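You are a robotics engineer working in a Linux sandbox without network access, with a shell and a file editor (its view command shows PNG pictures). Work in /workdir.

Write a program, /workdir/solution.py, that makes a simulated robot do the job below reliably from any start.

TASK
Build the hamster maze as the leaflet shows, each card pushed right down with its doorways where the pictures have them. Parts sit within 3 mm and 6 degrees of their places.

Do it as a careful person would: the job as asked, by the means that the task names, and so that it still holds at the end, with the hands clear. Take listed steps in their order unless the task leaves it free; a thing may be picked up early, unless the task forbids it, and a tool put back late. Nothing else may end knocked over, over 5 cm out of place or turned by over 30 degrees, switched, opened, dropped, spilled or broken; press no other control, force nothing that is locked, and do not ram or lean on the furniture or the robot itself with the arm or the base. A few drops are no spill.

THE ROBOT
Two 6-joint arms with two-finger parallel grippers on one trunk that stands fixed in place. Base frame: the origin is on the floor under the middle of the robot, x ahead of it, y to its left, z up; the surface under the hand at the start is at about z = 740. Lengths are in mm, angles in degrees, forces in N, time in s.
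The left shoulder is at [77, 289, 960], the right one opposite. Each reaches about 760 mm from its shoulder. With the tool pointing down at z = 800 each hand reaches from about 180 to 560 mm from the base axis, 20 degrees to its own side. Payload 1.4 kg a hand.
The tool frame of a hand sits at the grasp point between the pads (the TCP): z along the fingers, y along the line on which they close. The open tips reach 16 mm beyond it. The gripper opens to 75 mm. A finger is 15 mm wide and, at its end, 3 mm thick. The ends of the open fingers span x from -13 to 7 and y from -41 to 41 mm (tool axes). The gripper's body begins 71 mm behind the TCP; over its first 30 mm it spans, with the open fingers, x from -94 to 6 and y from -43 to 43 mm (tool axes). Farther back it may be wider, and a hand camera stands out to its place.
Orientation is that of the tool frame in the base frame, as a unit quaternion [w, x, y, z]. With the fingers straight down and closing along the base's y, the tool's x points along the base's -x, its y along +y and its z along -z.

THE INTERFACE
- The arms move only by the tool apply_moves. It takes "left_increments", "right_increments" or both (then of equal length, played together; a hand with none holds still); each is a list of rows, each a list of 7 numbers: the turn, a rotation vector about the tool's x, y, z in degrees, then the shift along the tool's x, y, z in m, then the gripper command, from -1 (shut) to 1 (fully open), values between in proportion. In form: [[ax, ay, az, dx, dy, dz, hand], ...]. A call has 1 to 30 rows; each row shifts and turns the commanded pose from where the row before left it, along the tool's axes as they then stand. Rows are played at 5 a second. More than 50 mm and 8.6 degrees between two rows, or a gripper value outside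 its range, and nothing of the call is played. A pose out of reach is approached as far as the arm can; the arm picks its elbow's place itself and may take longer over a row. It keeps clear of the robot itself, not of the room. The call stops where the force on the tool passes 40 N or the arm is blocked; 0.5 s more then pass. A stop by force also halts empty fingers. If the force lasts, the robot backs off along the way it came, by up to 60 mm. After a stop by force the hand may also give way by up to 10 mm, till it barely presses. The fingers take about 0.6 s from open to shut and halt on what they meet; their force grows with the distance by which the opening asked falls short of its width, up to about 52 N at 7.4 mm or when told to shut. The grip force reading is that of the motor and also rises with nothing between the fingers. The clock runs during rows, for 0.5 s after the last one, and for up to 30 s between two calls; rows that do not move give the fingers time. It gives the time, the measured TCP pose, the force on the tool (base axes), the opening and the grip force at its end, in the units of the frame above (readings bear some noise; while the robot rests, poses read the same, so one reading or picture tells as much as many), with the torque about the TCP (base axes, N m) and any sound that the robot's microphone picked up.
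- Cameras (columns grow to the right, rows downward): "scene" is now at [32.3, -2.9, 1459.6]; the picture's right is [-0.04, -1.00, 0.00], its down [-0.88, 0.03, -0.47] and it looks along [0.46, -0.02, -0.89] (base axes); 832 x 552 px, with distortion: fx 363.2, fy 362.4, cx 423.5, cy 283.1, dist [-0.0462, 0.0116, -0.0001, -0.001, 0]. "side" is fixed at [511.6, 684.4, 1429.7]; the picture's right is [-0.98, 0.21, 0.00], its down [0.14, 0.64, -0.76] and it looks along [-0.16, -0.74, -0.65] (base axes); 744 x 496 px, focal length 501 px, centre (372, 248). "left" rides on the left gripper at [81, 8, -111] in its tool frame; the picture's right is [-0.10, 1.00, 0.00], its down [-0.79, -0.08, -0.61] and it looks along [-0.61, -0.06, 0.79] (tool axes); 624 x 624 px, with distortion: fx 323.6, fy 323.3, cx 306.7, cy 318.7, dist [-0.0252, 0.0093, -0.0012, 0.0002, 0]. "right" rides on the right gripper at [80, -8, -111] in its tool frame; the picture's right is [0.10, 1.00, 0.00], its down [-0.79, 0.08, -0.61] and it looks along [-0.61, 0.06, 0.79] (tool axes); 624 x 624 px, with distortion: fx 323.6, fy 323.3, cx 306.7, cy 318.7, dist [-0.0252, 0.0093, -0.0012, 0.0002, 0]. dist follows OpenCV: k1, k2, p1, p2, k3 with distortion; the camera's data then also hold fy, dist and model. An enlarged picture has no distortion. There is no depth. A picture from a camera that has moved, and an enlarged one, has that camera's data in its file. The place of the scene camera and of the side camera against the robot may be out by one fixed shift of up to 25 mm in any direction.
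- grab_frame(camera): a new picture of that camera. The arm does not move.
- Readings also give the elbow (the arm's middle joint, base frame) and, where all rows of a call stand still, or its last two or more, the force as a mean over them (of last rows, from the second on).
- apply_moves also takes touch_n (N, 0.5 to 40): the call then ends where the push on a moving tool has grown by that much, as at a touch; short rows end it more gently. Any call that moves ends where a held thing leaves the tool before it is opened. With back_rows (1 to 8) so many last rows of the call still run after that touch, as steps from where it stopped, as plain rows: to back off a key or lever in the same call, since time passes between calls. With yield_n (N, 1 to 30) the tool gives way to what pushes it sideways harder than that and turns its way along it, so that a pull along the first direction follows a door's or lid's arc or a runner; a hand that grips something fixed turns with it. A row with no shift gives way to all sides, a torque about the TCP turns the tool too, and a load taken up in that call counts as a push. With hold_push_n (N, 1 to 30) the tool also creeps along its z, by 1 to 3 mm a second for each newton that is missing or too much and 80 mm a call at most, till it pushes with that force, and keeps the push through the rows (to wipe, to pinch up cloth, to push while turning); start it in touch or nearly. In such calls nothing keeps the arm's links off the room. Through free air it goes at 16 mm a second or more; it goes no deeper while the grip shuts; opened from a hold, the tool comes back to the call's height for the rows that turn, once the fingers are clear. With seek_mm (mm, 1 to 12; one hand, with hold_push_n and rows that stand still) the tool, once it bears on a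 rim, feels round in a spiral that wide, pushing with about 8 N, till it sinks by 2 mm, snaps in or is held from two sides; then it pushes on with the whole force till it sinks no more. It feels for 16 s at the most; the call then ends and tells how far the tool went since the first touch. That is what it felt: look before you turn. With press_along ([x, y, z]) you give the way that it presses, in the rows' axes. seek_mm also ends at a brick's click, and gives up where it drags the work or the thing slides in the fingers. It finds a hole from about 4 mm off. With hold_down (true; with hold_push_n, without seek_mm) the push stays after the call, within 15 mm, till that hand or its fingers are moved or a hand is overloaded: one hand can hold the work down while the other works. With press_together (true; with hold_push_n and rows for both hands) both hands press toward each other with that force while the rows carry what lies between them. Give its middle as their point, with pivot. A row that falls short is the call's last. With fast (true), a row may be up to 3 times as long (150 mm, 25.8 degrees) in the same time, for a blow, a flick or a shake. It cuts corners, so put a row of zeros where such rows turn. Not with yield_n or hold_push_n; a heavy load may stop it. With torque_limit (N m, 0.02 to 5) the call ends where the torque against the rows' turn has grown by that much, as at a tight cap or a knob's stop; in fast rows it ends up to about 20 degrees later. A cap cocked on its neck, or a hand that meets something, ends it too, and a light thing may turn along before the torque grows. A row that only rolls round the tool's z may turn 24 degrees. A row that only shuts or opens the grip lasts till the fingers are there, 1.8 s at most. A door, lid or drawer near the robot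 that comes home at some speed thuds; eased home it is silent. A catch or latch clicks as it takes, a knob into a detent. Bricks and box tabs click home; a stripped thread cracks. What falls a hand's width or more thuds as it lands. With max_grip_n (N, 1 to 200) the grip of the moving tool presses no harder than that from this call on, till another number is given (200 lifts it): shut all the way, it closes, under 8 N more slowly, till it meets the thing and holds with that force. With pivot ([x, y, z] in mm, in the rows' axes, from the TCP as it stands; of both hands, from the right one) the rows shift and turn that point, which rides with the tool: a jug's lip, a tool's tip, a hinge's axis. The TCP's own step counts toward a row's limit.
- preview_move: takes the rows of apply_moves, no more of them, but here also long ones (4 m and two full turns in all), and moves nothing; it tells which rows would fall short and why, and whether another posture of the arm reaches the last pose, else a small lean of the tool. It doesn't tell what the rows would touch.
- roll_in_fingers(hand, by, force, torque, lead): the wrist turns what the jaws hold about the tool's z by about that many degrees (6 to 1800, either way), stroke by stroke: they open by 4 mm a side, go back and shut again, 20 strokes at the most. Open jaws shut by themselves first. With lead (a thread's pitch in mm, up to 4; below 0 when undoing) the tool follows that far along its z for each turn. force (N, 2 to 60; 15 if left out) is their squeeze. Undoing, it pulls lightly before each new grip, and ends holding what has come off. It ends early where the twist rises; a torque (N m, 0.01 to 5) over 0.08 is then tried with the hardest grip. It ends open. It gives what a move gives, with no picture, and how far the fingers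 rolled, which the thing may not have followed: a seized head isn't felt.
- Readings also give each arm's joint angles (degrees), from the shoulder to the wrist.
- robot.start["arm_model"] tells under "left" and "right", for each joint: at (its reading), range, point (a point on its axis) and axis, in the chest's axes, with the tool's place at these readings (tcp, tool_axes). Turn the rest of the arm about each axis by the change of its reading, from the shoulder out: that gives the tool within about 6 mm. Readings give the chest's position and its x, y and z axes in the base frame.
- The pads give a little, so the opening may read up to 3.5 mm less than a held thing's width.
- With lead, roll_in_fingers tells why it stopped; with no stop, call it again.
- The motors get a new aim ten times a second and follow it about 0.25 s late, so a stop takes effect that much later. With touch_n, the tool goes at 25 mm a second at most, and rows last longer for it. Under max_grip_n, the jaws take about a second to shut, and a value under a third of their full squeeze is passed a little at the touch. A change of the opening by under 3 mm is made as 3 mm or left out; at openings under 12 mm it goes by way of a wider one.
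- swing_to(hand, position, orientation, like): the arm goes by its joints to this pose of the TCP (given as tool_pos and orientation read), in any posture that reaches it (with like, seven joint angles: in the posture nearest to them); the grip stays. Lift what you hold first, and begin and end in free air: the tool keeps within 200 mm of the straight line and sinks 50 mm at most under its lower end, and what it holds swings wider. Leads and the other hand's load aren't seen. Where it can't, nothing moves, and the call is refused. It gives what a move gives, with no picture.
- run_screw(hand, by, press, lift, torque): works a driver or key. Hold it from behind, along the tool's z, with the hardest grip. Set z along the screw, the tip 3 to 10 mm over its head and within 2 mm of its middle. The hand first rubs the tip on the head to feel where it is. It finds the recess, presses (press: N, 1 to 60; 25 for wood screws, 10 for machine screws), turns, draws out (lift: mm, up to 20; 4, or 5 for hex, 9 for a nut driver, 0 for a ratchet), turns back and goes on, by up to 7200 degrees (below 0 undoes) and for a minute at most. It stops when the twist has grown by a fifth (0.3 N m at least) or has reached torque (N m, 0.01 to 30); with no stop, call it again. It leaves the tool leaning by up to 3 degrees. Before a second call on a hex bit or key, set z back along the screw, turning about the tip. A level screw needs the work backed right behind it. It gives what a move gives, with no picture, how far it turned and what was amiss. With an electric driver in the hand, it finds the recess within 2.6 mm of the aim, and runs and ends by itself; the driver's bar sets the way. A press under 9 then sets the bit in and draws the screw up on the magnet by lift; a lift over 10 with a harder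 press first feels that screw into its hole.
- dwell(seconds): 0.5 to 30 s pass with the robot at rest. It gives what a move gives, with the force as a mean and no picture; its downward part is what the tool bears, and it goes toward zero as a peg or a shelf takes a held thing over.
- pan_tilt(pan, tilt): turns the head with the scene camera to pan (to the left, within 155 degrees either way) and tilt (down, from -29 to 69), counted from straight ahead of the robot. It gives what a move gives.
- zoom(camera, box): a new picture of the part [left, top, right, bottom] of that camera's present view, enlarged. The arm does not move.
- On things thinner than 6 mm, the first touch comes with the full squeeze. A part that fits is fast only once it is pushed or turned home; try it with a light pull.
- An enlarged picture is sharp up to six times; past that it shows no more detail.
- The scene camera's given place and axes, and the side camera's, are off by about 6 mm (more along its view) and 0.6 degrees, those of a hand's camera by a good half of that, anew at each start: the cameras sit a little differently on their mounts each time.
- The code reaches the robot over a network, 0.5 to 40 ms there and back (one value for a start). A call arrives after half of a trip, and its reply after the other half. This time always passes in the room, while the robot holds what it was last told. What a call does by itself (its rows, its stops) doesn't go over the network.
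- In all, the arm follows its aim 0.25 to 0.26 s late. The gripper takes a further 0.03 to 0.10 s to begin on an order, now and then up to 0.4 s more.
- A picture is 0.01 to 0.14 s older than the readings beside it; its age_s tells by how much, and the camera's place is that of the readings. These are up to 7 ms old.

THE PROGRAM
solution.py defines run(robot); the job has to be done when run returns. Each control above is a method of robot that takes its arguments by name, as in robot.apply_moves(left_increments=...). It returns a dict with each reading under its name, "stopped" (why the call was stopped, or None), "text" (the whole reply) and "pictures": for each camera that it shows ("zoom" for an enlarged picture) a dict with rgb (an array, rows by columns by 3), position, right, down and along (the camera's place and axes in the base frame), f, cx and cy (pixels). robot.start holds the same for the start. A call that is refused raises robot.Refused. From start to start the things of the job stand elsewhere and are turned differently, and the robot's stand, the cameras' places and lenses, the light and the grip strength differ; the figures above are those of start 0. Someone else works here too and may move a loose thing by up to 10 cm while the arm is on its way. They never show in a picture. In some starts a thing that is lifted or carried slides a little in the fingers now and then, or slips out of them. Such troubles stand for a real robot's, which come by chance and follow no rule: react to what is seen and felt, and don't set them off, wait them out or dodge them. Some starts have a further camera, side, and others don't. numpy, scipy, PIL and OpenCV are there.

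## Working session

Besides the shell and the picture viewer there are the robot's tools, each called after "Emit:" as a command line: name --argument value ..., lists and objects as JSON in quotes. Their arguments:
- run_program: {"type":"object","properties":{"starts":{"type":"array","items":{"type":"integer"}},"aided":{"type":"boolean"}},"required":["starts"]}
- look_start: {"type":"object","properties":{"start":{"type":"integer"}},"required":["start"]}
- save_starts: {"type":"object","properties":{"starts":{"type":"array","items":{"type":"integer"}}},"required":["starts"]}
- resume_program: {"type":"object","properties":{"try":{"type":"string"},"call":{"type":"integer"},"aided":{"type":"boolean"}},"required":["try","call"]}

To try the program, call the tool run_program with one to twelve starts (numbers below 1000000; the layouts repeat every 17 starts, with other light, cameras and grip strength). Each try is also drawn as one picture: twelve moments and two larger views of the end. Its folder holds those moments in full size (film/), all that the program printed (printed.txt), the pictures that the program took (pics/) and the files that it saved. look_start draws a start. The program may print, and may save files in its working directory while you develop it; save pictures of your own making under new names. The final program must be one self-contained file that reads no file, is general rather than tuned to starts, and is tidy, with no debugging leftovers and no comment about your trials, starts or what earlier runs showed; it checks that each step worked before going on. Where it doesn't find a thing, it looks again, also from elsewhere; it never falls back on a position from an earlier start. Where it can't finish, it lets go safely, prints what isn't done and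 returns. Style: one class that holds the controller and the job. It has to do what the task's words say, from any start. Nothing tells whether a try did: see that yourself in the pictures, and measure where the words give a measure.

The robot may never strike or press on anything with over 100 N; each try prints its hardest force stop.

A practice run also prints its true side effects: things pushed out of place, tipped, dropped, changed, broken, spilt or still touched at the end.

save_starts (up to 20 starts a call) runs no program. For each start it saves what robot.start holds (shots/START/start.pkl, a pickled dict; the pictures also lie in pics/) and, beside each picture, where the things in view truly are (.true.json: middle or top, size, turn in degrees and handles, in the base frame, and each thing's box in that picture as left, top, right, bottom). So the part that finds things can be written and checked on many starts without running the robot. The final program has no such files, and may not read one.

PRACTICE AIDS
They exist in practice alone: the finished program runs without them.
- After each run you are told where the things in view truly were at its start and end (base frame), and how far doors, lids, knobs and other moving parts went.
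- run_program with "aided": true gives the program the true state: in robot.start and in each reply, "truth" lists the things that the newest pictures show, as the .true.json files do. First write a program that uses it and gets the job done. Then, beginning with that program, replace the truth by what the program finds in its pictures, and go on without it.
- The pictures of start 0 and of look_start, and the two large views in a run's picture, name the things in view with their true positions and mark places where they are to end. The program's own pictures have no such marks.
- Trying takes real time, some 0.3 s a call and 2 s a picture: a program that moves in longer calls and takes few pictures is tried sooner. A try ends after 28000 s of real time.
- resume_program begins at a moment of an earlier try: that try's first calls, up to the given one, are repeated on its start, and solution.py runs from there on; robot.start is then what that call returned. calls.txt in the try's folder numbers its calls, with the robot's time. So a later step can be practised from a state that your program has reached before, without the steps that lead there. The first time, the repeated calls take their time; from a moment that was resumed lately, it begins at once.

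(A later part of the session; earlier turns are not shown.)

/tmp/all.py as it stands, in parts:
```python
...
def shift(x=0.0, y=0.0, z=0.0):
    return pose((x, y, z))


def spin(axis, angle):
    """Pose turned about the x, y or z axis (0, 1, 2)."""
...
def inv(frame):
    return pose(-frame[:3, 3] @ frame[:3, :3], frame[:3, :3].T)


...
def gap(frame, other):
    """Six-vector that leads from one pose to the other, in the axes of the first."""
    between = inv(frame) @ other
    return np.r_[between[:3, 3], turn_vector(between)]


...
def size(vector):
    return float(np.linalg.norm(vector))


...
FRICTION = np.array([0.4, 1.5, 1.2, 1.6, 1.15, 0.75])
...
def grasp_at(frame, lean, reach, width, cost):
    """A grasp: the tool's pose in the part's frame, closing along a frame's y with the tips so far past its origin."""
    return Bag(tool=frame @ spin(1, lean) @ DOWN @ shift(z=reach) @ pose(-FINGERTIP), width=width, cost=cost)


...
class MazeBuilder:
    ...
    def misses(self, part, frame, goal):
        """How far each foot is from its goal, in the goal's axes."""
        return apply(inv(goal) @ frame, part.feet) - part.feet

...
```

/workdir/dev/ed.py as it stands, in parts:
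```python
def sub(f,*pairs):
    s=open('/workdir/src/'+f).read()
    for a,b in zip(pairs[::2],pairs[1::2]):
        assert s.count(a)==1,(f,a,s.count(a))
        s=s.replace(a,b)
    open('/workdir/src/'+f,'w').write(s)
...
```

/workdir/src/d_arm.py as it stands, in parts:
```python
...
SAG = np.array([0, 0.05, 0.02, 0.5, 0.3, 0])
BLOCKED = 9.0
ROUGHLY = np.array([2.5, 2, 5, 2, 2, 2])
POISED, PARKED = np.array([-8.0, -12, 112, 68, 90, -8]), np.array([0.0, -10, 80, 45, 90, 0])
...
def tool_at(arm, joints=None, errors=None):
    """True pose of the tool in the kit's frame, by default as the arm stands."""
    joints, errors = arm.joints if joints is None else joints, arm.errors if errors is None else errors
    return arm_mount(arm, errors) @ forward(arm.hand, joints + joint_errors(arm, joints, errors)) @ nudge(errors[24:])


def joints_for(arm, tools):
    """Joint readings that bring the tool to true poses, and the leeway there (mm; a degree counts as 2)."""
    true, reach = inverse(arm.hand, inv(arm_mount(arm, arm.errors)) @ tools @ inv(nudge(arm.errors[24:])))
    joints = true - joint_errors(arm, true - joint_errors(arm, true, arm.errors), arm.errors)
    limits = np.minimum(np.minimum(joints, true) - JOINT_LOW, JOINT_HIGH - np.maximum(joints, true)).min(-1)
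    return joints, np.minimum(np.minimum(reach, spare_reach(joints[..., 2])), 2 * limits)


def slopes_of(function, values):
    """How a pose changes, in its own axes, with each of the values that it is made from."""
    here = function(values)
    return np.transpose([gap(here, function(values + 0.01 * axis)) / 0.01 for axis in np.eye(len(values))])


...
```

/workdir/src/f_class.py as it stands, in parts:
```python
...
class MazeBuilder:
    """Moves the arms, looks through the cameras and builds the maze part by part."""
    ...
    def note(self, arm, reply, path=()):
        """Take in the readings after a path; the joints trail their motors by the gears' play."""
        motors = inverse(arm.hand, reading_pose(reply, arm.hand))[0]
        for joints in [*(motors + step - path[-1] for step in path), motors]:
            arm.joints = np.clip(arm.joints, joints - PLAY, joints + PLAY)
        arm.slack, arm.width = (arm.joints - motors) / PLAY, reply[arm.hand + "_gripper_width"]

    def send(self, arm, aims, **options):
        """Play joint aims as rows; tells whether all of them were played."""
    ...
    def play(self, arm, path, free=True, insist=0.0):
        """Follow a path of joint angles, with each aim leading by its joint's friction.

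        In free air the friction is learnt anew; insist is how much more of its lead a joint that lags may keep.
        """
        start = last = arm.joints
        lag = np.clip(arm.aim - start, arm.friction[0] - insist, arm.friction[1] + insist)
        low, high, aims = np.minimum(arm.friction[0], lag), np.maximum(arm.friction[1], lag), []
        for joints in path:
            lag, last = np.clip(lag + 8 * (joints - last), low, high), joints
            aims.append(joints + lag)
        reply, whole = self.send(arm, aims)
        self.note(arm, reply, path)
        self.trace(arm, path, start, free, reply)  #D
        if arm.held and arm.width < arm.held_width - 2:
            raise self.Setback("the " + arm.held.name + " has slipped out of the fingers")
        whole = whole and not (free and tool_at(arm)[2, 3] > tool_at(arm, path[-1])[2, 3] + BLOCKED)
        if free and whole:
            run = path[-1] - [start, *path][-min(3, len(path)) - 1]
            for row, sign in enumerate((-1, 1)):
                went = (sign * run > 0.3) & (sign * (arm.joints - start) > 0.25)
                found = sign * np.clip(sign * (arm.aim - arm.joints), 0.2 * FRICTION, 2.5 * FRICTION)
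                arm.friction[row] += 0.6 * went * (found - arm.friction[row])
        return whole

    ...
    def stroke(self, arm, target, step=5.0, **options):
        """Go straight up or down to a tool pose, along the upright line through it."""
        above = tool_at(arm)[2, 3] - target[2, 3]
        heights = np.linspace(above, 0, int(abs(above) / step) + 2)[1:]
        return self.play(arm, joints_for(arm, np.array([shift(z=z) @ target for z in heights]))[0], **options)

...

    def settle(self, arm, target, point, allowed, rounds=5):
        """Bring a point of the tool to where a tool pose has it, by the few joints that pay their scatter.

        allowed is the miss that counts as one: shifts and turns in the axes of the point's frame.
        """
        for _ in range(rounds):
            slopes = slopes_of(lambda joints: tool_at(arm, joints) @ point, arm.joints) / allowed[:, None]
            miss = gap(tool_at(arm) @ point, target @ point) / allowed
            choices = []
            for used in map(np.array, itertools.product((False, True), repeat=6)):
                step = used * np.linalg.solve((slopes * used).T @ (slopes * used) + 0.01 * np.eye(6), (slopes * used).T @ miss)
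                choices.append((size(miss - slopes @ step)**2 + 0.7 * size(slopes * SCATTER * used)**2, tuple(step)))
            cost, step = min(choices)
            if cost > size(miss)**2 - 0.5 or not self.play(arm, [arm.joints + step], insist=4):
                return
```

```bash
cd /workdir; nproc; free -g | head -2; ls runs | tail -12; cat dev/lib.py dev/v.py dev/z.py dev/ed.py; for s in 2; do d=$(ls -d runs/021*_start$s); sed 's/array//g; s/np.float64//g; s/  */ /g; s/\[ /[/g; s/ \]/]/g' $d/log.txt | sed -n '/PICK flag/,$p' | grep -v "route" | cut -c1-170 | head -70; done
```

```text
2
               total        used        free      shared  buff/cache   available
Mem:               3           0           3           0           0           3
018_start0
019_start1
019_start6
020_start1
020_start2
020_start6
020_start9
021_start1
021_start2
021_start5
021_start6
022_start1
import glob,pickle,json,time,sys
_s=''.join(open(_f).read() for _f in sorted(glob.glob('/workdir/src/[a-y]*_*.py')));open('/tmp/all.py','w').write(_s);exec(compile(_s,'/tmp/all.py','exec'))
np.set_printoptions(precision=2,suppress=True,linewidth=190)
def loadpic(path):
    path=path.replace('.png','').replace('.json','')
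    d=json.load(open(path+'.json'));d['rgb']=cv2.imread(path+'.png')[:,:,::-1].copy()
    return d
LAY=[(373,-40),(373,60),(473,10),(423,10),(373,-40),(473,60),(473,110),(423,10),(373,60),(523,-40),(373,110),(473,-40),(373,160),(423,60),(423,110),(423,160),(423,160)]
def overlay(view,body,frame,im=None,col=(255,0,255),k=1):
    if im is None: im=cv2.resize(view.rgb[:,:,::-1].astype(np.uint8),None,fx=k,fy=k,interpolation=cv2.INTER_CUBIC)
    P,T=in_sight(view,body,frame,9999)
    if len(P):
      for a,b in zip(project(view,apply(frame,P-T*.7)),project(view,apply(frame,P+T*.7))): cv2.line(im,tuple((((a+.5)*k-.5)*16).astype(int)),tuple((((b+.5)*k-.5)*16).astype(int)),col,1,16,4)
    return im
def sheet(ims,n,path='/tmp/a.png',w=None):
    if w: ims=[cv2.resize(i,(w,round(w*ims[0].shape[0]/ims[0].shape[1])),interpolation=cv2.INTER_AREA) for i in ims]
    ims=list(ims)+[np.zeros_like(ims[0])]*(-len(ims)%n)
    cv2.imwrite(path,np.vstack([np.hstack(ims[i:i+n]) for i in range(0,len(ims),n)]))
def rpose(r,h):
    q=r[h+'_orientation'];return pose(r[h+'_tool_pos'],Rotation.from_quat([*q[1:],q[0]]).as_matrix())
def fullkit():
    L=[maze_shape(),board_shape()]
    for y,d in((190,(-93,31,93)),(252,(-93,-31,93))): L.append(moved(shift(15,y),card_shape(121,56,d,(-62,0,62))))
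    for y,d in((-180,(-62,)),(-232,(-62,62)),(-284,(0,62))): L.append(moved(shift(35,y),card_shape(90,56,d,(),(-31,31))))
    for x in(0,75): L.append(moved(shift(x,-345)@spin(2,-90),card_shape(24,76)))
    L.append(moved(shift(100,345)@spin(2,-90),flag_shape()))
    return joined(L)
def coarse(v,K,F,pivot):
    eye=v.camera
    g=np.arange(-7.5,7.6,1.25)
    tr=[eye@nudge(np.array([0,0,0,a,b,c]))@inv(eye)@F for a in g for b in g for c in np.arange(-6,6.1,2)]
    rk=rank_poses(v,K,F,tr,5);best=None;used=[]
    for T in rk:
        if any(np.abs(gap(T,U)[3:]).max()<1.5 for U in used): continue
        used.append(T)
        f=fit_edges([v],K,T,[15,15,15,3,3,3],[14,10,7,5,3,2,2],apply(inv(F),pivot),700)
        if best is None or f.share>best.share: best=f;best.n=len(used)
        if len(used)>=5 or best.share>.6: break
    return best
def load_data(run):
    D=pickle.load(open(run+'/data.pkl','rb'));fs=sorted(f for f in glob.glob(run+'/pics/*.png') if '/000_' not in f)
    n=int(run.split('start')[1]);cx,cy=LAY[n%17]
    for t in D['things']: t['p']=np.array(t['centre'])-[cx,cy,757]
    for v in D['views']:
        v['file']=fs[v['pic']-1]
    D['n']=n;D['room']=Bag(**D['room']);return D
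def data_view(v):
    w=make_view(loadpic(v['file']));w.camera=v['camera'];w.screen=Bag(**v['screen']);return w
DATA=sorted(glob.glob('/workdir/runs/01[34]_start*'))
class Run:
    def __init__(s,name):
        s.dir=sorted(glob.glob('/workdir/runs/*_start'+name))[-1] if not name.startswith('runs') else '/workdir/'+name
        s.K,s.T=pickle.load(open(s.dir+'/log.pkl','rb'))[:2];fs=sorted(f for f in glob.glob(s.dir+'/pics/*.png') if '/000_' not in f)
        s.files=dict(zip([int(l.split()[0]) for l in open(s.dir+'/calls.txt') if l.split()[-1] in('grab_frame','zoom')],fs))
    def view(s,n,without=None):
        """the picture of call n (look or hand zoom) with corrected camera; screen = hand + scenery"""
        n=min(s.files,key=lambda m:abs(m-n));k=[k for k in s.K if k['n']<=n][-1];base=make_view(loadpic(s.files[k['n']]));v=make_view(loadpic(s.files[n]))
        v.camera=k['camera']@inv(base.given)@v.given;v.k=k;parts=kit_parts();v.parts=parts;v.n=n
        v.scen=solid(joined([maze_shape(),board_shape()]+[moved(P,p.shape) for i,(p,P) in enumerate(zip(parts,k['poses'])) if P is not None and i!=without and i!=k['held']]))
        v.screen=joined([moved(k['tool'],hand_shape(k['width'])),v.scen]);return v
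def crop(v,body,frame,mid,k=2,r=200,label=''):
    im=overlay(v,body,frame,k=k,col=(0,255,0));c=(project(v,apply(frame,mid))*k).astype(int);im=np.pad(im,((r,r),(r,r),(0,0)));im=im[c[1]:c[1]+2*r,c[0]:c[0]+2*r].copy();cv2.putText(im,label,(5,22),0,.6,(0,0,255),2);return im
# usage: v.py start n1 n2 ... : overlays of looks at those call numbers
import sys;A=sys.argv[1:]
exec(open('/workdir/dev/lib.py').read())
run=sorted(glob.glob('/workdir/runs/*_start'+A[0]))[-1] if not A[0].startswith('runs') else A[0]
K,T=pickle.load(open(run+'/log.pkl','rb'));fs=sorted(f for f in glob.glob(run+'/pics/*.png') if '/000_' not in f);parts=kit_parts();ims=[]
for a in A[1:]:
    n,*z=a.split(':');k=min(K,key=lambda k:abs(k['n']-int(n)));v=make_view(loadpic(fs[k['pic']-1]));v.camera=k['camera'];zoom=float(z[0]) if z else 1
    if len(z)>1: im=cv2.resize(v.rgb[:,:,::-1].astype(np.uint8),None,fx=zoom,fy=zoom,interpolation=cv2.INTER_CUBIC)
    else:
      im=overlay(v,joined([maze_shape(),board_shape()]),np.eye(4),k=zoom,col=(255,255,0))
      for i,(p,P) in enumerate(zip(parts,k['poses'])):
        if i==k['held']: P=k['tool']@k['hold']
        if P is not None and (p.loose or i==k['held']): overlay(v,p.shape,P,im,(0,255,0),zoom)
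    c=np.clip((project(v,apply(k['tool'],[0,0,12]))*zoom).astype(int),312,np.array(im.shape[1::-1])-312);im=im[c[1]-312:c[1]+312,c[0]-312:c[0]+312].copy()
    cv2.putText(im,str(k['n']),(5,25),0,.8,(0,0,255),2);ims.append(im)
sheet(ims,min(3,len(ims)),w=520 if len(ims)>2 else None)
# usage: z.py start n1 n2 ... : the pictures returned by those calls (zooms), as they are
import sys,glob,cv2,numpy as np
A=sys.argv[1:];run=sorted(glob.glob('/workdir/runs/*_start'+A[0]))[-1] if not A[0].startswith('runs') else A[0]
fs=sorted(f for f in glob.glob(run+'/pics/*.png') if '/000_' not in f)
calls=[int(l.split()[0]) for l in open(run+'/calls.txt') if l.split()[-1] in('grab_frame','zoom')]
ims=[]
for a in A[1:]:
    k=min(range(len(calls)),key=lambda k:abs(calls[k]-int(a)));im=cv2.imread(fs[k]);im=cv2.resize(im,(400,400*im.shape[0]//im.shape[1]),interpolation=cv2.INTER_AREA);im=np.pad(im,((0,400-len(im)),(0,0),(0,0)));cv2.putText(im,str(calls[k]),(5,25),0,.8,(0,0,255),2);ims.append(im)
n=min(4,len(ims));ims+=[0*ims[0]]*(-len(ims)%n);cv2.imwrite('/tmp/a.png',np.vstack([np.hstack(ims[i:i+n]) for i in range(0,len(ims),n)]))
def sub(f,*pairs):
    s=open('/workdir/src/'+f).read()
    for a,b in zip(pairs[::2],pairs[1::2]):
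        assert s.count(a)==1,(f,a,s.count(a))
        s=s.replace(a,b)
    open('/workdir/src/'+f,'w').write(s)
def cut(f,a,b,new):
    s=open('/workdir/src/'+f).read();i=s.index(a);j=s.index(b,i) if b else len(s);open('/workdir/src/'+f,'w').write(s[:i]+new+s[j:])
 339 PICK flag left 9.9 width 8 gape 22 (0, 0, 0) [0.45 -0.54 -0.71] [93.64 352.58 97.31]
 343 look left 0.88 1012 [-0.06 0.68 -0.46 -0.21 -0.07 0.01] [0.26 0.26 0.27 0.04]
 343 standing 0.95 75 [-0.07 0.08 0.04 0.4 0. -0.01] [0.37 0.27 0.17 0.21 0.1 0.19]
 345 look left 0.87 920 [-0.16 0.41 0.16 -0.14 -0.15 0.14] [0.2 0.19 0.18 0.04]
 345 standing 0.98 76 [-0.24 -0.1 -0.04 0.37 0. -0.02] [0.44 0.31 0.16 0.2 0.1 0.2]
 347 look left 0.87 864 [0.54 0.36 0.03 -0.13 0.13 0.04] [0.16 0.15 0.14 0.04]
 347 standing 0.96 69 [-0.13 -0. -0.06 0.43 0. -0.] [0.51 0.37 0.15 0.2 0.1 0.2]
 352 at grasp [-1.31 2.58 1.06 0.35 -2.23 0.34]
 353 width 7.0
 354 look left 0.81 769 [-0.51 -0.73 0.06 -0.05 -0.26 -0.25] [0.22 0.16 0.18 0.05]
 354 TRUE black maze flag [108. 328. 57.] yaw -70.0 tilt 1 foot 0.0
 354 gripped 0.95 39 [-0.61 0.24 -0. -0.52 -0. -0.02] [-1.06 0.05 1.54 0.31 -3.09 0.21]
 356 look left 0.87 835 [0.42 0.55 0.64 0.1 -0.05 0.06] [0.39 0.31 0.29 0.06]
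 356 held 0.96 52 [-0. 0.01 0. -0.12 -0. -0.] slid 0.96 52 [-0.13 0. -0.29] 1.0 
 356 TRUE held minus est [6.15 -0.44 -1.02] tilt 2 est 1.36
 356 PLACE 6.1 [104.5 -30. 6.] [0. 0. 1.] True
 358 look left 0.93 788 [-1.21 0.1 1.46 -0.04 -0.21 0.24] [0.19 0.24 0.24 0.03]
 361 overview 0.83 [-0.23 0.13 0.52 0.06 -0.11 0.02]
 362 side view scene 0.81 325 [-0.23 0.19 0.57 -0.04 -0. -0.05] [0.32 0.12 0.35]
 362 closely 0.84 101 [-0.41 0.03 -0.09 -0.02 0.43 -0.02] slid 0.86 100 [-0.53 -3.22 0.53] 7.5 
 362 TRUE held minus est [6.67 1.36 -0.11] tilt 0 est 0.4
 366 look left 0.89 613 [-0.67 0.04 0.91 0.02 -0.06 0.09] [0.22 0.23 0.2 0.04]
 366 held 1.0 46 [-0. 0.02 -0. 0.04 -0. -0.01] slid 1.0 46 [-0.39 -0.01 -0.71] 2.55 
 366 TRUE held minus est [6.26 1.29 0.88] tilt 0 est 0.28
 366 hover [1.56 -1.57 36.54 1.56 -1.57 36.54]
 372 look left 0.87 559 [-0.98 0.29 0.32 0.02 -0.02 0.05] [0.21 0.25 0.19 0.04]
 372 held 1.0 42 [-0. 0.01 -0. 0.01 -0. -0.] slid 1.0 42 [-0.42 -0.01 -1.05] 3.53 
 372 TRUE held minus est [6.05 1.12 0.53] tilt 0 est 0.22
 372 hover [-0.86 0.86 26.96 -0.86 0.86 26.96]
 373 down [2.25 -1.05 22.83 0.19 -0.13 0.12]
 374 down [0.44 -0.09 14.51 0.37 -0.03 -0.05]
 375 down [0.35 -0.17 4.81 -0.04 -0.06 -0.16]
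 376 down [0.35 0.01 -0.54 0.3 -0.25 -0.15]
 376 IN flag True
 382 look right 0.78 378 [-0.83 -0.37 0.76 -0.4 -0.25 -0.12] [0.18 0.15 0.09 0.07]
 382 TRUE black maze flag [112. -48. 63.] yaw -69.0 tilt 1 foot 5.0
 382 inspect right 0.79 46 [0.44 0.35 4.38 -0.02 1.38 0.68] [0.18 1.78 0.59 1.97 0.38 4.36]
 382 placed False
 382 PICK flag left 10.0 width 8 gape 22 (0, 0, 0) [0.46 -0.52 -0.72] [98.45 -25.28 107.85]
 386 look left 0.88 840 [-0.82 -0.27 0.71 0.05 -0.09 0.21] [0.18 0.23 0.22 0.03]
 386 standing 0.68 47 [-0.65 0.26 0. -0.83 -0. -0.] [0.53 0.41 0.2 0.31 0.1 0.2]
 390 look left 0.83 684 [-0.11 -0.51 0.9 -0.1 -0.24 0.25] [0.2 0.23 0.2 0.04]
 390 standing 0.69 44 [-0.23 0.14 0. -0.58 -0. -0.] [0.53 0.42 0.2 0.34 0.1 0.2]
 395 look left 0.82 560 [-0.31 -0.13 0.03 -0.22 -0.35 0.4] [0.3 0.33 0.26 0.05]
 395 standing 0.74 42 [-0.22 0.14 0. -0.15 -0. -0.] [0.55 0.41 0.2 0.35 0.1 0.2]
 396 at grasp [1.17 0.09 0.25 0.17 0.03 -0.14]
 397 width 7.0
 398 look left 0.81 523 [-1.18 0.54 -0.45 0.05 -0.12 0.13] [0.21 0.24 0.18 0.04]
 398 gripped 1.0 24 [0.17 -0. -0. -0.02 -0. 0.] [0.5 0.08 0.72 0.62 -0.29 0.51]
 400 look left 0.89 677 [0.71 0.2 2.08 0.32 0.09 0.04] [0.17 0.21 0.19 0.04]
 400 held 1.0 38 [-0. 0.07 0. -0.08 -0. -0.02] slid 1.0 39 [-0.52 -0. -1.76] 5.54 
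 400 TRUE held minus est [5.94 1.62 -4.39] tilt 2 est 1.93
 400 PLACE 5.7 [104.5 -30. 6.] [0. 0. 1.] True
 402 look left 0.92 838 [0.12 0.25 0.92 0.11 0.15 -0.05] [0.19 0.21 0.24 0.03]
 405 overview 0.83 [-0.25 0.05 0.33 0.06 -0.12 0.03]
 406 side view scene 0.8 392 [-0. -0.08 0.19 0. -0.07 -0.02] [0.29 0.11 0.32]
 406 closely 0.87 102 [0.22 -0.04 0.04 0.01 -0.13 0.01] slid 0.87 102 [0.24 -0.96 -0.17] 2.24 
 406 TRUE held minus est [6.08 1. -3.89] tilt 1 est 1.22
 413 look left 0.88 659 [-0.38 -0.11 0.88 0.17 -0.09 0.07] [0.18 0.24 0.21 0.04]
 413 held 1.0 44 [-0. -0.01 -0. 0.04 -0. 0.] slid 1.0 45 [-0.46 -0.03 -1.36] 4.41 
 413 TRUE held minus est [6.7 1.08 -4.36] tilt 1 est 0.47
 413 hover [1.53 -0.04 33.73 1.53 -0.04 33.73]
 415 look left 0.88 649 [-0.46 0.22 0.76 0.11 -0.03 0.02] [0.19 0.24 0.21 0.04]
 415 held 1.0 43 [-0. 0.01 -0. 0.02 -0. -0.] slid 1.0 44 [-0.47 -0.03 -1.64] 5.19 
 415 TRUE held minus est [6.67 0.93 -3.84] tilt 0 est 0.3
 415 hover [0.23 0.62 32.25 0.23 0.62 32.25]
 416 down [-1.02 1.18 27.7 0.3 0.1 0.09]
 417 down [2.25 3.86 27.29 0.81 -0.48 -0.19]
 418 down [3.28 4.92 26.99 0.96 -0.74 -0.02]
 419 look left 0.88 576 [-0.96 0.24 -0.06 0. -0.06 0.1] [0.19 0.22 0.19 0.04]
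```

```bash
cd /workdir; python3 dev/v.py 2 347:1.6:r 354:1.6:r 356:1.6 372:1.3 382:1.6 361:1.5:r 2>&1 | tail -3; cp /tmp/a.png /tmp/b.png; python3 dev/z.py 2 362 406 382 354
```

```text
(no output)
```

View /tmp/b.png

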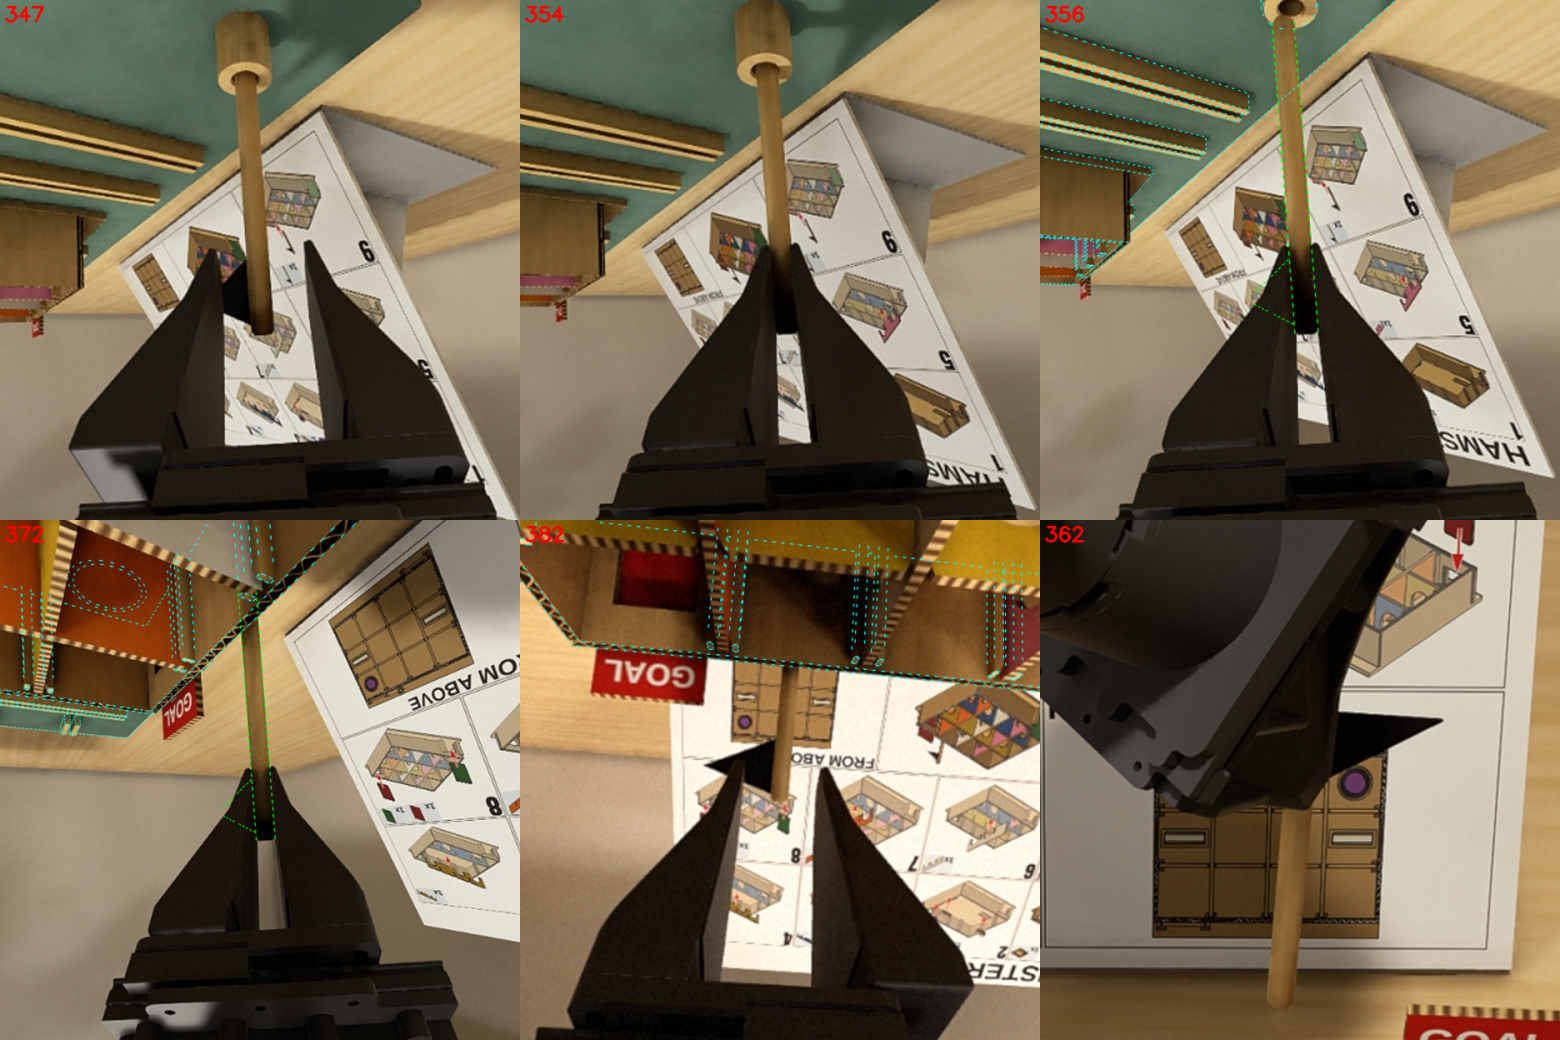

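View /tmp/a.png

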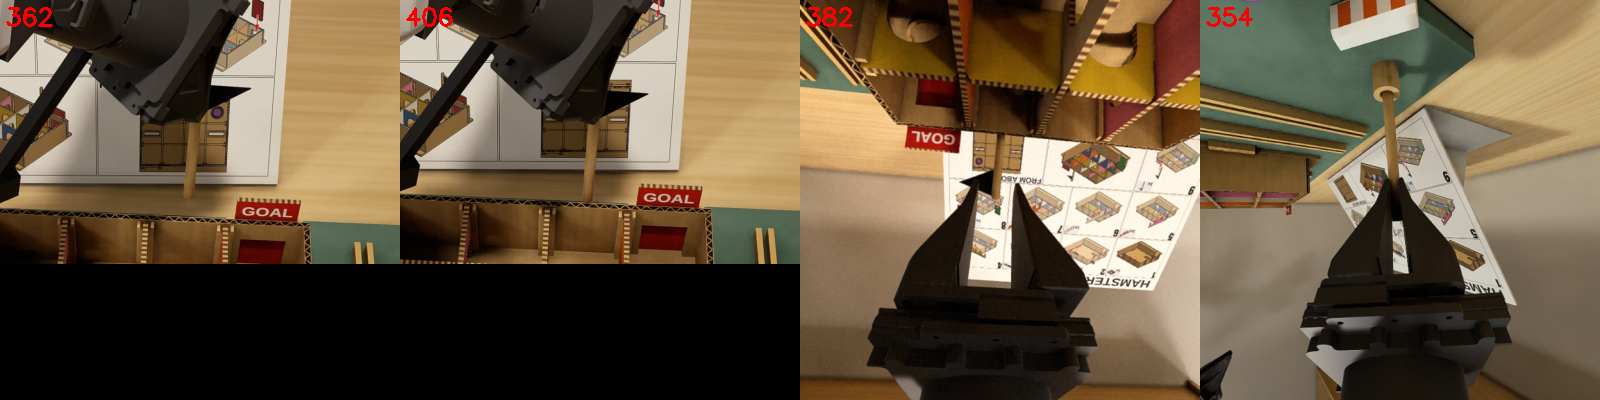

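```bash
cd /workdir; for s in 1 2 5 6; do d=$(ls -d runs/021*_start$s); echo == $s; sed 's/array//g; s/np.float64//g; s/  */ /g; s/\[ /[/g; s/ \]/]/g' $d/log.txt | sed -n '/PICK flag/,$p' | grep "PICK\|at grasp\|TRUE black\|gripped\|inspect\|IN flag\|CAUGHT" | cut -c1-150 ; done; python3 - <<'E'
import json
for t in json.load(open('/workdir/shots/1/pics/000_scene.true.json'))if 0 else []: print(t)
import glob
f=glob.glob('/workdir/shots/1/**/*scene*.true.json',recursive=True)[0]
d=json.load(open(f))
for t in (d if isinstance(d,list) else d['things']):
    if 'flag' in t['name'] : print(t)
E
```

```text
== 1
 490 PICK flag left 4.6 width 8 gape 22 (0, 0, 0) [-0.03 -0.17 -0.98] [100.62 348.53 76.6]
 509 at grasp [-0.03 -1.26 -0.63 0.85 1.12 -0.16]
 511 gripped 0.65 33 [-0.19 0.27 0.01 0.34 -0. 0.16] [-0.01 0.4 -1.16 0.76 0.87 0.17]
 537 CAUGHT [-1.94 -0.14 23.98 -1.94 -0.14 23.98]
 566 CAUGHT [-1.6 -2.65 23.91 -1.6 -2.65 23.91]
 585 IN flag True
 590 TRUE black maze flag [105. -49. 63.] yaw -91.0 tilt 0 foot 6.0
 590 inspect left 0.99 59 [0.36 1.53 -0.44 0.38 0.14 -0.81] [0.14 1.44 1. 1.79 0.32 2.73]
== 2
 339 PICK flag left 9.9 width 8 gape 22 (0, 0, 0) [0.45 -0.54 -0.71] [93.64 352.58 97.31]
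 352 at grasp [-1.31 2.58 1.06 0.35 -2.23 0.34]
 354 TRUE black maze flag [108. 328. 57.] yaw -70.0 tilt 1 foot 0.0
 354 gripped 0.95 39 [-0.61 0.24 -0. -0.52 -0. -0.02] [-1.06 0.05 1.54 0.31 -3.09 0.21]
 376 IN flag True
 382 TRUE black maze flag [112. -48. 63.] yaw -69.0 tilt 1 foot 5.0
 382 inspect right 0.79 46 [0.44 0.35 4.38 -0.02 1.38 0.68] [0.18 1.78 0.59 1.97 0.38 4.36]
 382 PICK flag left 10.0 width 8 gape 22 (0, 0, 0) [0.46 -0.52 -0.72] [98.45 -25.28 107.85]
 396 at grasp [1.17 0.09 0.25 0.17 0.03 -0.14]
 398 gripped 1.0 24 [0.17 -0. -0. -0.02 -0. 0.] [0.5 0.08 0.72 0.62 -0.29 0.51]
 423 CAUGHT [3.22 5.23 31.87 3.22 5.23 31.87]
 438 IN flag False
 444 inspect right 0.83 47 [0.53 0.38 0.48 -0.11 1.22 1.09] [0.18 1.81 0.59 1.97 0.38 4.4]
== 5
 400 PICK flag left 9.3 width 8 gape 22 (0, 0, 0) [0.32 -0.56 -0.77] [95.56 352.69 98.13]
 416 at grasp [-1.38 2.77 -0.47 -0.35 0.73 0.22]
 418 TRUE black maze flag [103. 327. 57.] yaw -83.0 tilt 1 foot 0.0
 418 gripped 0.95 36 [-0.29 0.15 -0. -0.52 -0. -0.01] [-0.56 0.08 1.04 -0.69 0.76 -0.48]
 440 CAUGHT [-1.04 2.62 24.92 -1.04 2.62 24.92]
 457 CAUGHT [0.31 4.07 25.79 0.31 4.07 25.79]
 474 CAUGHT [0.49 1.16 24.49 0.49 1.16 24.49]
 490 CAUGHT [3.79 3.69 25.6 3.79 3.69 25.6]
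 502 IN flag True
 507 TRUE black maze flag [107. -50. 63.] yaw -84.0 tilt 1 foot 5.0
 507 inspect left 0.84 49 [1. 0.4 0.61 -0.07 1.36 1.95] [0.15 1.79 0.67 1.97 0.38 4.29]
== 6
 412 PICK flag left 10.1 width 8 gape 22 (0, 0, 0) [0.45 -0.54 -0.71] [93.64 352.58 97.31]
 427 at grasp [-2.06 0.08 -0.48 0.11 -1.59 0.55]
 429 TRUE black maze flag [106. 327. 57.] yaw -75.0 tilt 1 foot -1.0
 429 gripped 1.0 40 [-0.11 0.07 -0. -0.34 -0. -0.01] [-1.11 0.04 -0.11 -0.23 -2.33 0.49]
 446 IN flag True
 451 TRUE black maze flag [109. -49. 63.] yaw -75.0 tilt 0 foot 6.0
 451 inspect left 0.83 52 [0.47 0.08 1.2 0.11 0. -0.25] [0.14 1.61 1.13 1.86 0.36 2.68]
{'name': 'black maze flag', 'centre': [473.0, 386.0, 814.0], 'size': [44.0, 8.0, 115.0], 'yaw': -90.0, 'tilt': 1, 'foot_top_z': [757.0, 872.0], 'box': [281, 197, 295, 225]}
```

```bash
cd /workdir; ./L 1 | grep -v " 1 aim" | cut -c1-110; cat > dev/t44.py <<'E'
exec(open('/workdir/dev/lib.py').read())
# continuing vs reversing joint errors in small free moves
rows=[]
for d in sorted(glob.glob('/workdir/runs/021*')):
    T=pickle.load(open(d+'/log.pkl','rb'))[1];last={}
    for t in T:
        p=last.get(t['hand']);last[t['hand']]=t
        if p is None or not t['free']: continue
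        step=t['goal']-t['start'];lag=p['aim']-t['start'];err=t['end']-t['goal']
        if np.abs(step).max()<6:
            for j in range(6): rows.append((j,t['steps']>1,step[j],lag[j]/FRICTION[j],err[j]))
R=np.array(rows)
for j in range(6):
  for many in(0,1):
    r=R[(R[:,0]==j)&(R[:,1]==many)];s=np.sign(r[:,2])
    o=[]
    for name,m in(('still',np.abs(r[:,2])<1e-3),('cont',(s*r[:,3]>.6)&(np.abs(r[:,2])>.03)),('rev',(s*r[:,3]<0)&(np.abs(r[:,2])>FRICTION[j]/4))):
        e=r[m,4]*(s[m] if name!='still' else np.sign(r[m,3]))
        if m.sum(): o.append('%s n%d mean %.2f sd %.2f'%(name,m.sum(),e.mean(),e.std()))
    print(j,many,*o,sep=' | ')
E
python3 dev/t44.py
```

```text
 9 1 5 aim [-2.2 0. 0.] at [0.19 -0.57 -0.04] later 
 11 1 5 aim [2.2 0. 0.] at [0.68 -0.52 0.37] later [-0.04 0.16 -0.12]
 12 1 5 aim [-2.2 0. 0.] at [-0.2 0.07 -0.03] later 
 14 1 5 aim [2.2 0. 0.] at [0.5 -0.37 0.33] later [0.09 0.21 -0.19]
 15 1 14 aim [-2.2 0. 0.] at [0.23 -0.21 0.17] later 
 17 1 14 aim [2.2 0. 0.] at [1.01 -0.43 0.37] later [0.02 -0.01 -0.01]
 18 1 14 aim [-2.2 0. 0.] at [-0.11 0.1 -0.05] later 
 20 1 14 aim [2.2 0. 0.] at [0.83 -0.46 0.33] later [-0.02 0.08 -0.06]
 27 2 5 aim [0. -1.8 0.] at [0.71 -1.56 0.17] later 
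 29 2 5 aim [0. 1.8 0.] at [0.52 0.93 0.1] later [-0.01 0.04 -0.03]
 30 2 5 aim [0. -1.8 0.] at [0.88 -1.82 0.4] later 
 32 2 5 aim [0. 1.8 0.] at [0.49 0.23 0.09] later [0.15 -0.25 0.2]
 33 2 14 aim [0. -1.8 0.] at [0.75 -1.59 0.3] later 
 35 2 14 aim [0. 1.8 0.] at [0.36 1.32 -0.03] later [0.14 -0.23 0.2]
 36 2 14 aim [0. -1.8 0.] at [0.74 -0.97 0.29] later 
 38 2 14 aim [0. 1.8 0.] at [0.59 0.6 0.25] later [-0.01 0.04 -0.03]
 45 3 5 aim [0. 0. -2.2] at [0.52 -0.35 -0.37] later 
 47 3 5 aim [0. 0. 2.2] at [0.54 -0.45 0.75] later [-0.08 0.19 0.08]
 48 3 5 aim [0. 0. -2.2] at [0.52 -0.39 -0.64] later 
 50 3 5 aim [0. 0. 2.2] at [0.68 -0.65 1.14] later [-0.12 0.21 0.17]
 51 3 14 aim [0. 0. -2.2] at [0.68 -0.67 -0.41] later 
 53 3 14 aim [0. 0. 2.2] at [0.44 -0.06 0.43] later [-0.05 0.1 -0.06]
 54 3 14 aim [0. 0. -2.2] at [0.49 -0.15 -0.74] later 
 56 3 14 aim [0. 0. 2.2] at [0.54 -0.28 1.18] later [0. 0. 0.]
 65 1 5 aim [-2.2 0. 0.] at [-0.47 -0.33 -0.77] later 
 67 1 5 aim [2.2 0. 0.] at [1.06 -0.58 -0.52] later [-0.02 0.07 -0.05]
 68 1 5 aim [-2.2 0. 0.] at [-0.37 -0.36 -0.59] later 
 70 1 5 aim [2.2 0. 0.] at [1.54 -0.48 -0.49] later [-0.02 0.02 -0.]
 71 1 14 aim [-2.2 0. 0.] at [-0.66 -0.26 -0.66] later 
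 73 1 14 aim [2.2 0. 0.] at [0.91 -0.47 -0.45] later [0.1 -0.08 0.09]
 74 1 14 aim [-2.2 0. 0.] at [-0.52 -0.19 -0.64] later 
 76 1 14 aim [2.2 0. 0.] at [1.18 -0.53 -0.3] later [-0.02 0.05 -0.02]
 83 2 5 aim [0. -1.8 0.] at [1.03 -1.06 -0.37] later 
 85 2 5 aim [0. 1.8 0.] at [1.04 0.86 -0.38] later [-0.03 0.06 -0.03]
 86 2 5 aim [0. -1.8 0.] at [0.96 -0.68 -0.32] later 
 88 2 5 aim [0. 1.8 0.] at [0.89 1.55 -0.41] later [0.08 -0.08 0.1]
 89 2 14 aim [0. -1.8 0.] at [0.96 -0.78 -0.33] later 
 91 2 14 aim [0. 1.8 0.] at [0.92 0.54 -0.3] later [-0.01 0.02 0.03]
 92 2 14 aim [0. -1.8 0.] at [0.88 -0.55 -0.37] later 
 94 2 14 aim [0. 1.8 0.] at [0.77 1.21 -0.35] later [-0.02 0.04 -0.02]
 101 3 5 aim [0. 0. -2.2] at [0.85 0.81 -0.61] later 
 103 3 5 aim [0. 0. 2.2] at [0.87 0.81 0.79] later [-0.04 0. 0.04]
 104 3 5 aim [0. 0. -2.2] at [0.72 0.85 -0.89] later 
 106 3 5 aim [0. 0. 2.2] at [0.61 0.94 0.93] later [0.16 -0.19 0.28]
 107 3 14 aim [0. 0. -2.2] at [0.71 0.74 -0.9] later 
 109 3 14 aim [0. 0. 2.2] at [0.72 0.69 0.81] later [0.02 -0.05 0.02]
 110 3 14 aim [0. 0. -2.2] at [0.62 0.7 -0.77] later 
 112 3 14 aim [0. 0. 2.2] at [0.68 0.49 1.04] later [-0. -0.02 0.02]
0 | 0 | still n156 mean 0.02 sd 0.04 | cont n155 mean -0.01 sd 0.12 | rev n96 mean -0.09 sd 0.13
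0 | 1 | still n3 mean 0.01 sd 0.02 | cont n43 mean -0.04 sd 0.12 | rev n17 mean -0.10 sd 0.07
1 | 0 | still n393 mean 0.06 sd 0.13 | cont n38 mean -0.15 sd 0.32 | rev n20 mean -0.29 sd 0.46
1 | 1 | cont n69 mean -0.08 sd 0.26 | rev n16 mean -0.02 sd 0.41
2 | 0 | still n411 mean 0.14 sd 0.31 | cont n7 mean 0.47 sd 0.45 | rev n30 mean 0.17 sd 0.85
2 | 1 | cont n40 mean -0.10 sd 0.51 | rev n37 mean 0.04 sd 0.52
3 | 0 | still n154 mean 0.24 sd 0.26 | cont n101 mean 0.16 sd 0.35 | rev n95 mean -0.15 sd 0.36
3 | 1 | cont n60 mean 0.04 sd 0.40 | rev n38 mean 0.01 sd 0.43
4 | 0 | still n344 mean 0.06 sd 0.11 | cont n31 mean 0.14 sd 0.23 | rev n66 mean -0.13 sd 0.24
4 | 1 | cont n28 mean 0.15 sd 0.19 | rev n34 mean 0.06 sd 0.23
5 | 0 | still n157 mean 0.12 sd 0.17 | cont n91 mean 0.13 sd 0.19 | rev n159 mean -0.05 sd 0.21
5 | 1 | cont n31 mean 0.21 sd 0.22 | rev n30 mean 0.15 sd 0.29
```

```bash
cd /workdir; cat >> dev/t44.py <<'E'
rows=[]
for d in sorted(glob.glob('/workdir/runs/021*')):
    T=pickle.load(open(d+'/log.pkl','rb'))[1];last={}
    for t in T:
        p=last.get(t['hand']);last[t['hand']]=t
        if p is None or not t['free'] or t['steps']<2: continue
        step=t['goal']-t['start'];err=t['end']-t['goal']
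        if np.abs(step).max()<25:
            for j in range(6): rows.append((j,step[j],abs(step[j])/t['steps'],err[j],t['goal'][2]))
R=np.array(rows)
for j in range(6):
    r=R[R[:,0]==j];o=[]
    for a,b in((0,.05),(.05,.15),(.15,.3),(.3,.5),(.5,1),(1,9)):
        m=(r[:,2]>a)&(r[:,2]<=b);e=r[m,3]*np.sign(r[m,1])
        if m.sum()>3:o.append('%.2f: n%d %.2f±%.2f'%(b,m.sum(),np.median(e),1.48*np.median(abs(e-np.median(e)))))
    print(j,*o,sep=' | ')
T=pickle.load(open('/workdir/runs/021_start6/log.pkl','rb'))[1]
for t in T:
    if 428<t['n']<447: print(t['n'],t['steps'],t['goal']-t['start'],'err',t['end']-t['goal'],'lag',t['aim']-t['end'])
E
python3 dev/t44.py | tail -22
```

```text
2 | 1 | cont n40 mean -0.10 sd 0.51 | rev n37 mean 0.04 sd 0.52
3 | 0 | still n154 mean 0.24 sd 0.26 | cont n101 mean 0.16 sd 0.35 | rev n95 mean -0.15 sd 0.36
3 | 1 | cont n60 mean 0.04 sd 0.40 | rev n38 mean 0.01 sd 0.43
4 | 0 | still n344 mean 0.06 sd 0.11 | cont n31 mean 0.14 sd 0.23 | rev n66 mean -0.13 sd 0.24
4 | 1 | cont n28 mean 0.15 sd 0.19 | rev n34 mean 0.06 sd 0.23
5 | 0 | still n157 mean 0.12 sd 0.17 | cont n91 mean 0.13 sd 0.19 | rev n159 mean -0.05 sd 0.21
5 | 1 | cont n31 mean 0.21 sd 0.22 | rev n30 mean 0.15 sd 0.29
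0 | 0.05: n113 -0.05±0.07 | 0.15: n6 -0.14±0.18
1 | 0.05: n13 -0.03±0.27 | 0.15: n30 -0.15±0.24 | 0.30: n28 -0.19±0.36 | 0.50: n43 0.03±0.19 | 1.00: n9 -0.08±0.23
2 | 0.15: n5 -0.10±0.22 | 0.30: n19 -0.17±0.40 | 0.50: n35 0.06±0.37 | 1.00: n55 0.04±0.63 | 9.00: n10 -0.25±0.73
3 | 0.30: n4 -0.48±0.28 | 0.50: n13 0.02±0.30 | 1.00: n86 0.02±0.35 | 9.00: n19 -0.07±0.48
4 | 0.05: n65 -0.03±0.21 | 0.15: n49 0.03±0.34 | 0.30: n8 0.17±0.16
5 | 0.05: n83 -0.02±0.19 | 0.15: n33 0.21±0.21
430 8 [ 0.05 -1.14 -5.91  7.    0.01  0.06] err [-0.05  0.32  0.71 -0.21 -0.06 -0.26] lag [-0.08 -1.83 -2.11  1.72 -1.08  0.2 ]
432 28 [ 46.04 -18.88  25.97 -38.55  21.95  51.1 ] err [ 0.25  0.7  -0.31  0.57  0.28 -0.03] lag [ 0.65 -2.2   1.12 -2.    1.17  1.32]
438 11 [-0.41  0.64  7.   -9.06 -0.68  0.36] err [-0.11  0.18 -0.13  0.03 -0.49  0.32] lag [-0.52  1.55  1.12 -1.8  -1.16  0.98]
440 1 [ 0.    0.5   0.    0.    0.   -1.29] err [-0.03  0.08  0.28 -0.43 -0.07  0.  ] lag [-0.5   1.54  0.84 -1.37 -1.09 -1.23]
442 4 [ 0.12  0.19  1.38 -1.95  0.66  0.86] err [-0.05 -0.16  0.25 -0.54  0.22  0.63] lag [ 0.55  1.73  0.82 -1.24  1.06  0.68]
443 4 [ 0.07  0.61  0.37 -0.52 -0.28 -0.6 ] err [ 0.11  0.11 -0.02 -0.05  0.03 -0.3 ] lag [ 0.64  1.62  1.08 -1.73 -1.23 -0.91]
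444 4 [-0.1   0.5   0.78 -1.32  0.04  0.28] err [ 0.1  -0.06 -0.11  0.05 -0.13  0.08] lag [-0.3   1.68  1.19 -1.83 -0.78  1.23]
445 4 [-0.12  0.53  0.64 -1.05  0.13 -0.06] err [ 0.03 -0.13  0.44 -0.64 -0.13  0.08] lag [-0.72  1.81  0.75 -1.19  0.41  0.68]
446 4 [-0.03  0.73  0.17 -0.57  0.12 -0.08] err [ 0.03 -0.1  -0.02 -0.08  0.    0.08] lag [-0.73  1.91  1.09 -1.71  1.28 -0.06]
```

```bash
cd /workdir; cp -r src src_ctx7; python3 - <<'E'
exec(open('dev/ed.py').read())
sub('f_class.py','''        low, high, aims = np.minimum(arm.friction[0], lag), np.maximum(arm.friction[1], lag), []
        for joints in path:
            lag, last = np.clip(lag + 8 * (joints - last), low, high), joints
            aims.append(joints + lag)
        reply, whole = self.send(arm, aims)
''','''        low, high, aims = np.minimum(arm.friction[0], lag), np.maximum(arm.friction[1], lag), [arm.aim]
        lag = np.where((np.array(path) == start).all(0), arm.friction.mean(0), lag)
        for joints in path:
            lag = np.clip(lag + (8 if len(path) > 1 else 80) * (joints - last), low, high)
            count = int(np.abs(joints + lag - aims[-1] - (joints - last)).max() / LEAD_PACE) + 1
            aims, last = aims + list(np.linspace(aims[-1], joints + lag, count + 1)[1:]), joints
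        reply, whole = self.send(arm, aims[1:] + aims[-1:] * 2)
''','''    def settle(self, arm, target, point, allowed, rounds=5):''','''    def settle(self, arm, target, point, allowed, dip=False, rounds=6):''',
'''        allowed is the miss that counts as one: shifts and turns in the axes of the point's frame.
''','''        allowed is the miss that counts as one: shifts and turns in the axes of the point's frame. With dip,
        a miss along the arc of the shoulder counts only by its height.
''',
'''            slopes = slopes_of(lambda joints: tool_at(arm, joints) @ point, arm.joints) / allowed[:, None]
            miss = gap(tool_at(arm) @ point, target @ point) / allowed
''','''            slopes, weights = slopes_of(lambda joints: tool_at(arm, joints) @ point, arm.joints), np.eye(6)
            if dip:
                weights[:, 2] = np.where(np.arange(6) == 2, 1, -slopes[:, 1] / slopes[2, 1])
            weights /= allowed[:, None]
            slopes, miss = weights @ slopes, weights @ gap(tool_at(arm) @ point, target @ point)
            self.log("settle", size(miss))  #D
''')
sub('d_arm.py','BLOCKED = 9.0\n','BLOCKED, LEAD_PACE = 9.0, 0.7\n','''def slopes_of(''','''def dipped(arm, joints, point, z):
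    """Joint angles with the shoulder alone turned so that a point of the tool comes to a height."""
    for _ in range(2):
        here, there = ((tool_at(arm, joints + [0, k, 0, 0, 0, 0]) @ point)[2, 3] for k in (0, 1))
        joints = joints + [0, (z - here) / (there - here), 0, 0, 0, 0]
    return joints


def slopes_of(''')
E
cat > dev/exp2.py <<'E'
def _build(self):
    arm=self.arms[0];arm.base=inv(shift(473,10,757));np.random.seed(1)
    F=self.parts[-1];C=self.parts[3]
    self.play(arm, list(np.linspace(arm.joints, POISED, 14)[1:]))
    cases=[(F,shift(104.5,-30,120)@spin(2,-90),grasp_at(spin(2,40)@shift(z=78),-45,1,8,0).tool),(C,shift(-31,0,120)@spin(2,-90),grasp_at(shift(-30,0,34),-25,0,4,0).tool),(F,shift(0,30,120)@spin(2,-90),grasp_at(spin(2,20)@shift(z=70),-15,1,8,0).tool)]
    for part,goal,g in cases:
        hold=inv(g);q,lee=joints_for(arm,goal@g);self.log('CASE',q,lee)
        self.play(arm,list(np.linspace(arm.joints,joints_for(arm,shift(z=25)@goal@g)[0],20)[1:]))
        allowed = np.array([*part.slack * 0.45, 3, 1, 0.7, np.degrees(0.45 * part.slack[1] / max(20, part.feet[:, 0].max()))])
        for k in range(7):
            T=shift(*np.random.randn(2)*2)@goal
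            hover=tool_at(arm,dipped(arm,joints_for(arm,T@g)[0],hold,T[2,3]+5))
            self.stroke(arm,hover,3)
            self.settle(arm,hover,hold,allowed,True)
            def m(): return self.misses(part,tool_at(arm,dipped(arm,arm.joints,hold,T[2,3]))@hold,T)[[0,3],:2].ravel()
            a=m();h=(tool_at(arm)@hold)[2,3]-T[2,3]
            self.note(arm,self.robot.dwell(seconds=2));b=m()
            self.play(arm,list(np.linspace(arm.joints,dipped(arm,arm.joints,hold,T[2,3]-3),4)[1:]),free=False)
            self.log('RES',a,h,'dwell',b-a,'after',m(),(tool_at(arm)@hold)[2,3]-T[2,3])
            self.stroke(arm,shift(z=20)@goal@g,4,free=False)
        self.log(arm.friction)
MazeBuilder.build=_build
E
python3 dev/mk.py dev/exp2.py
```

```text
1788 lines
```

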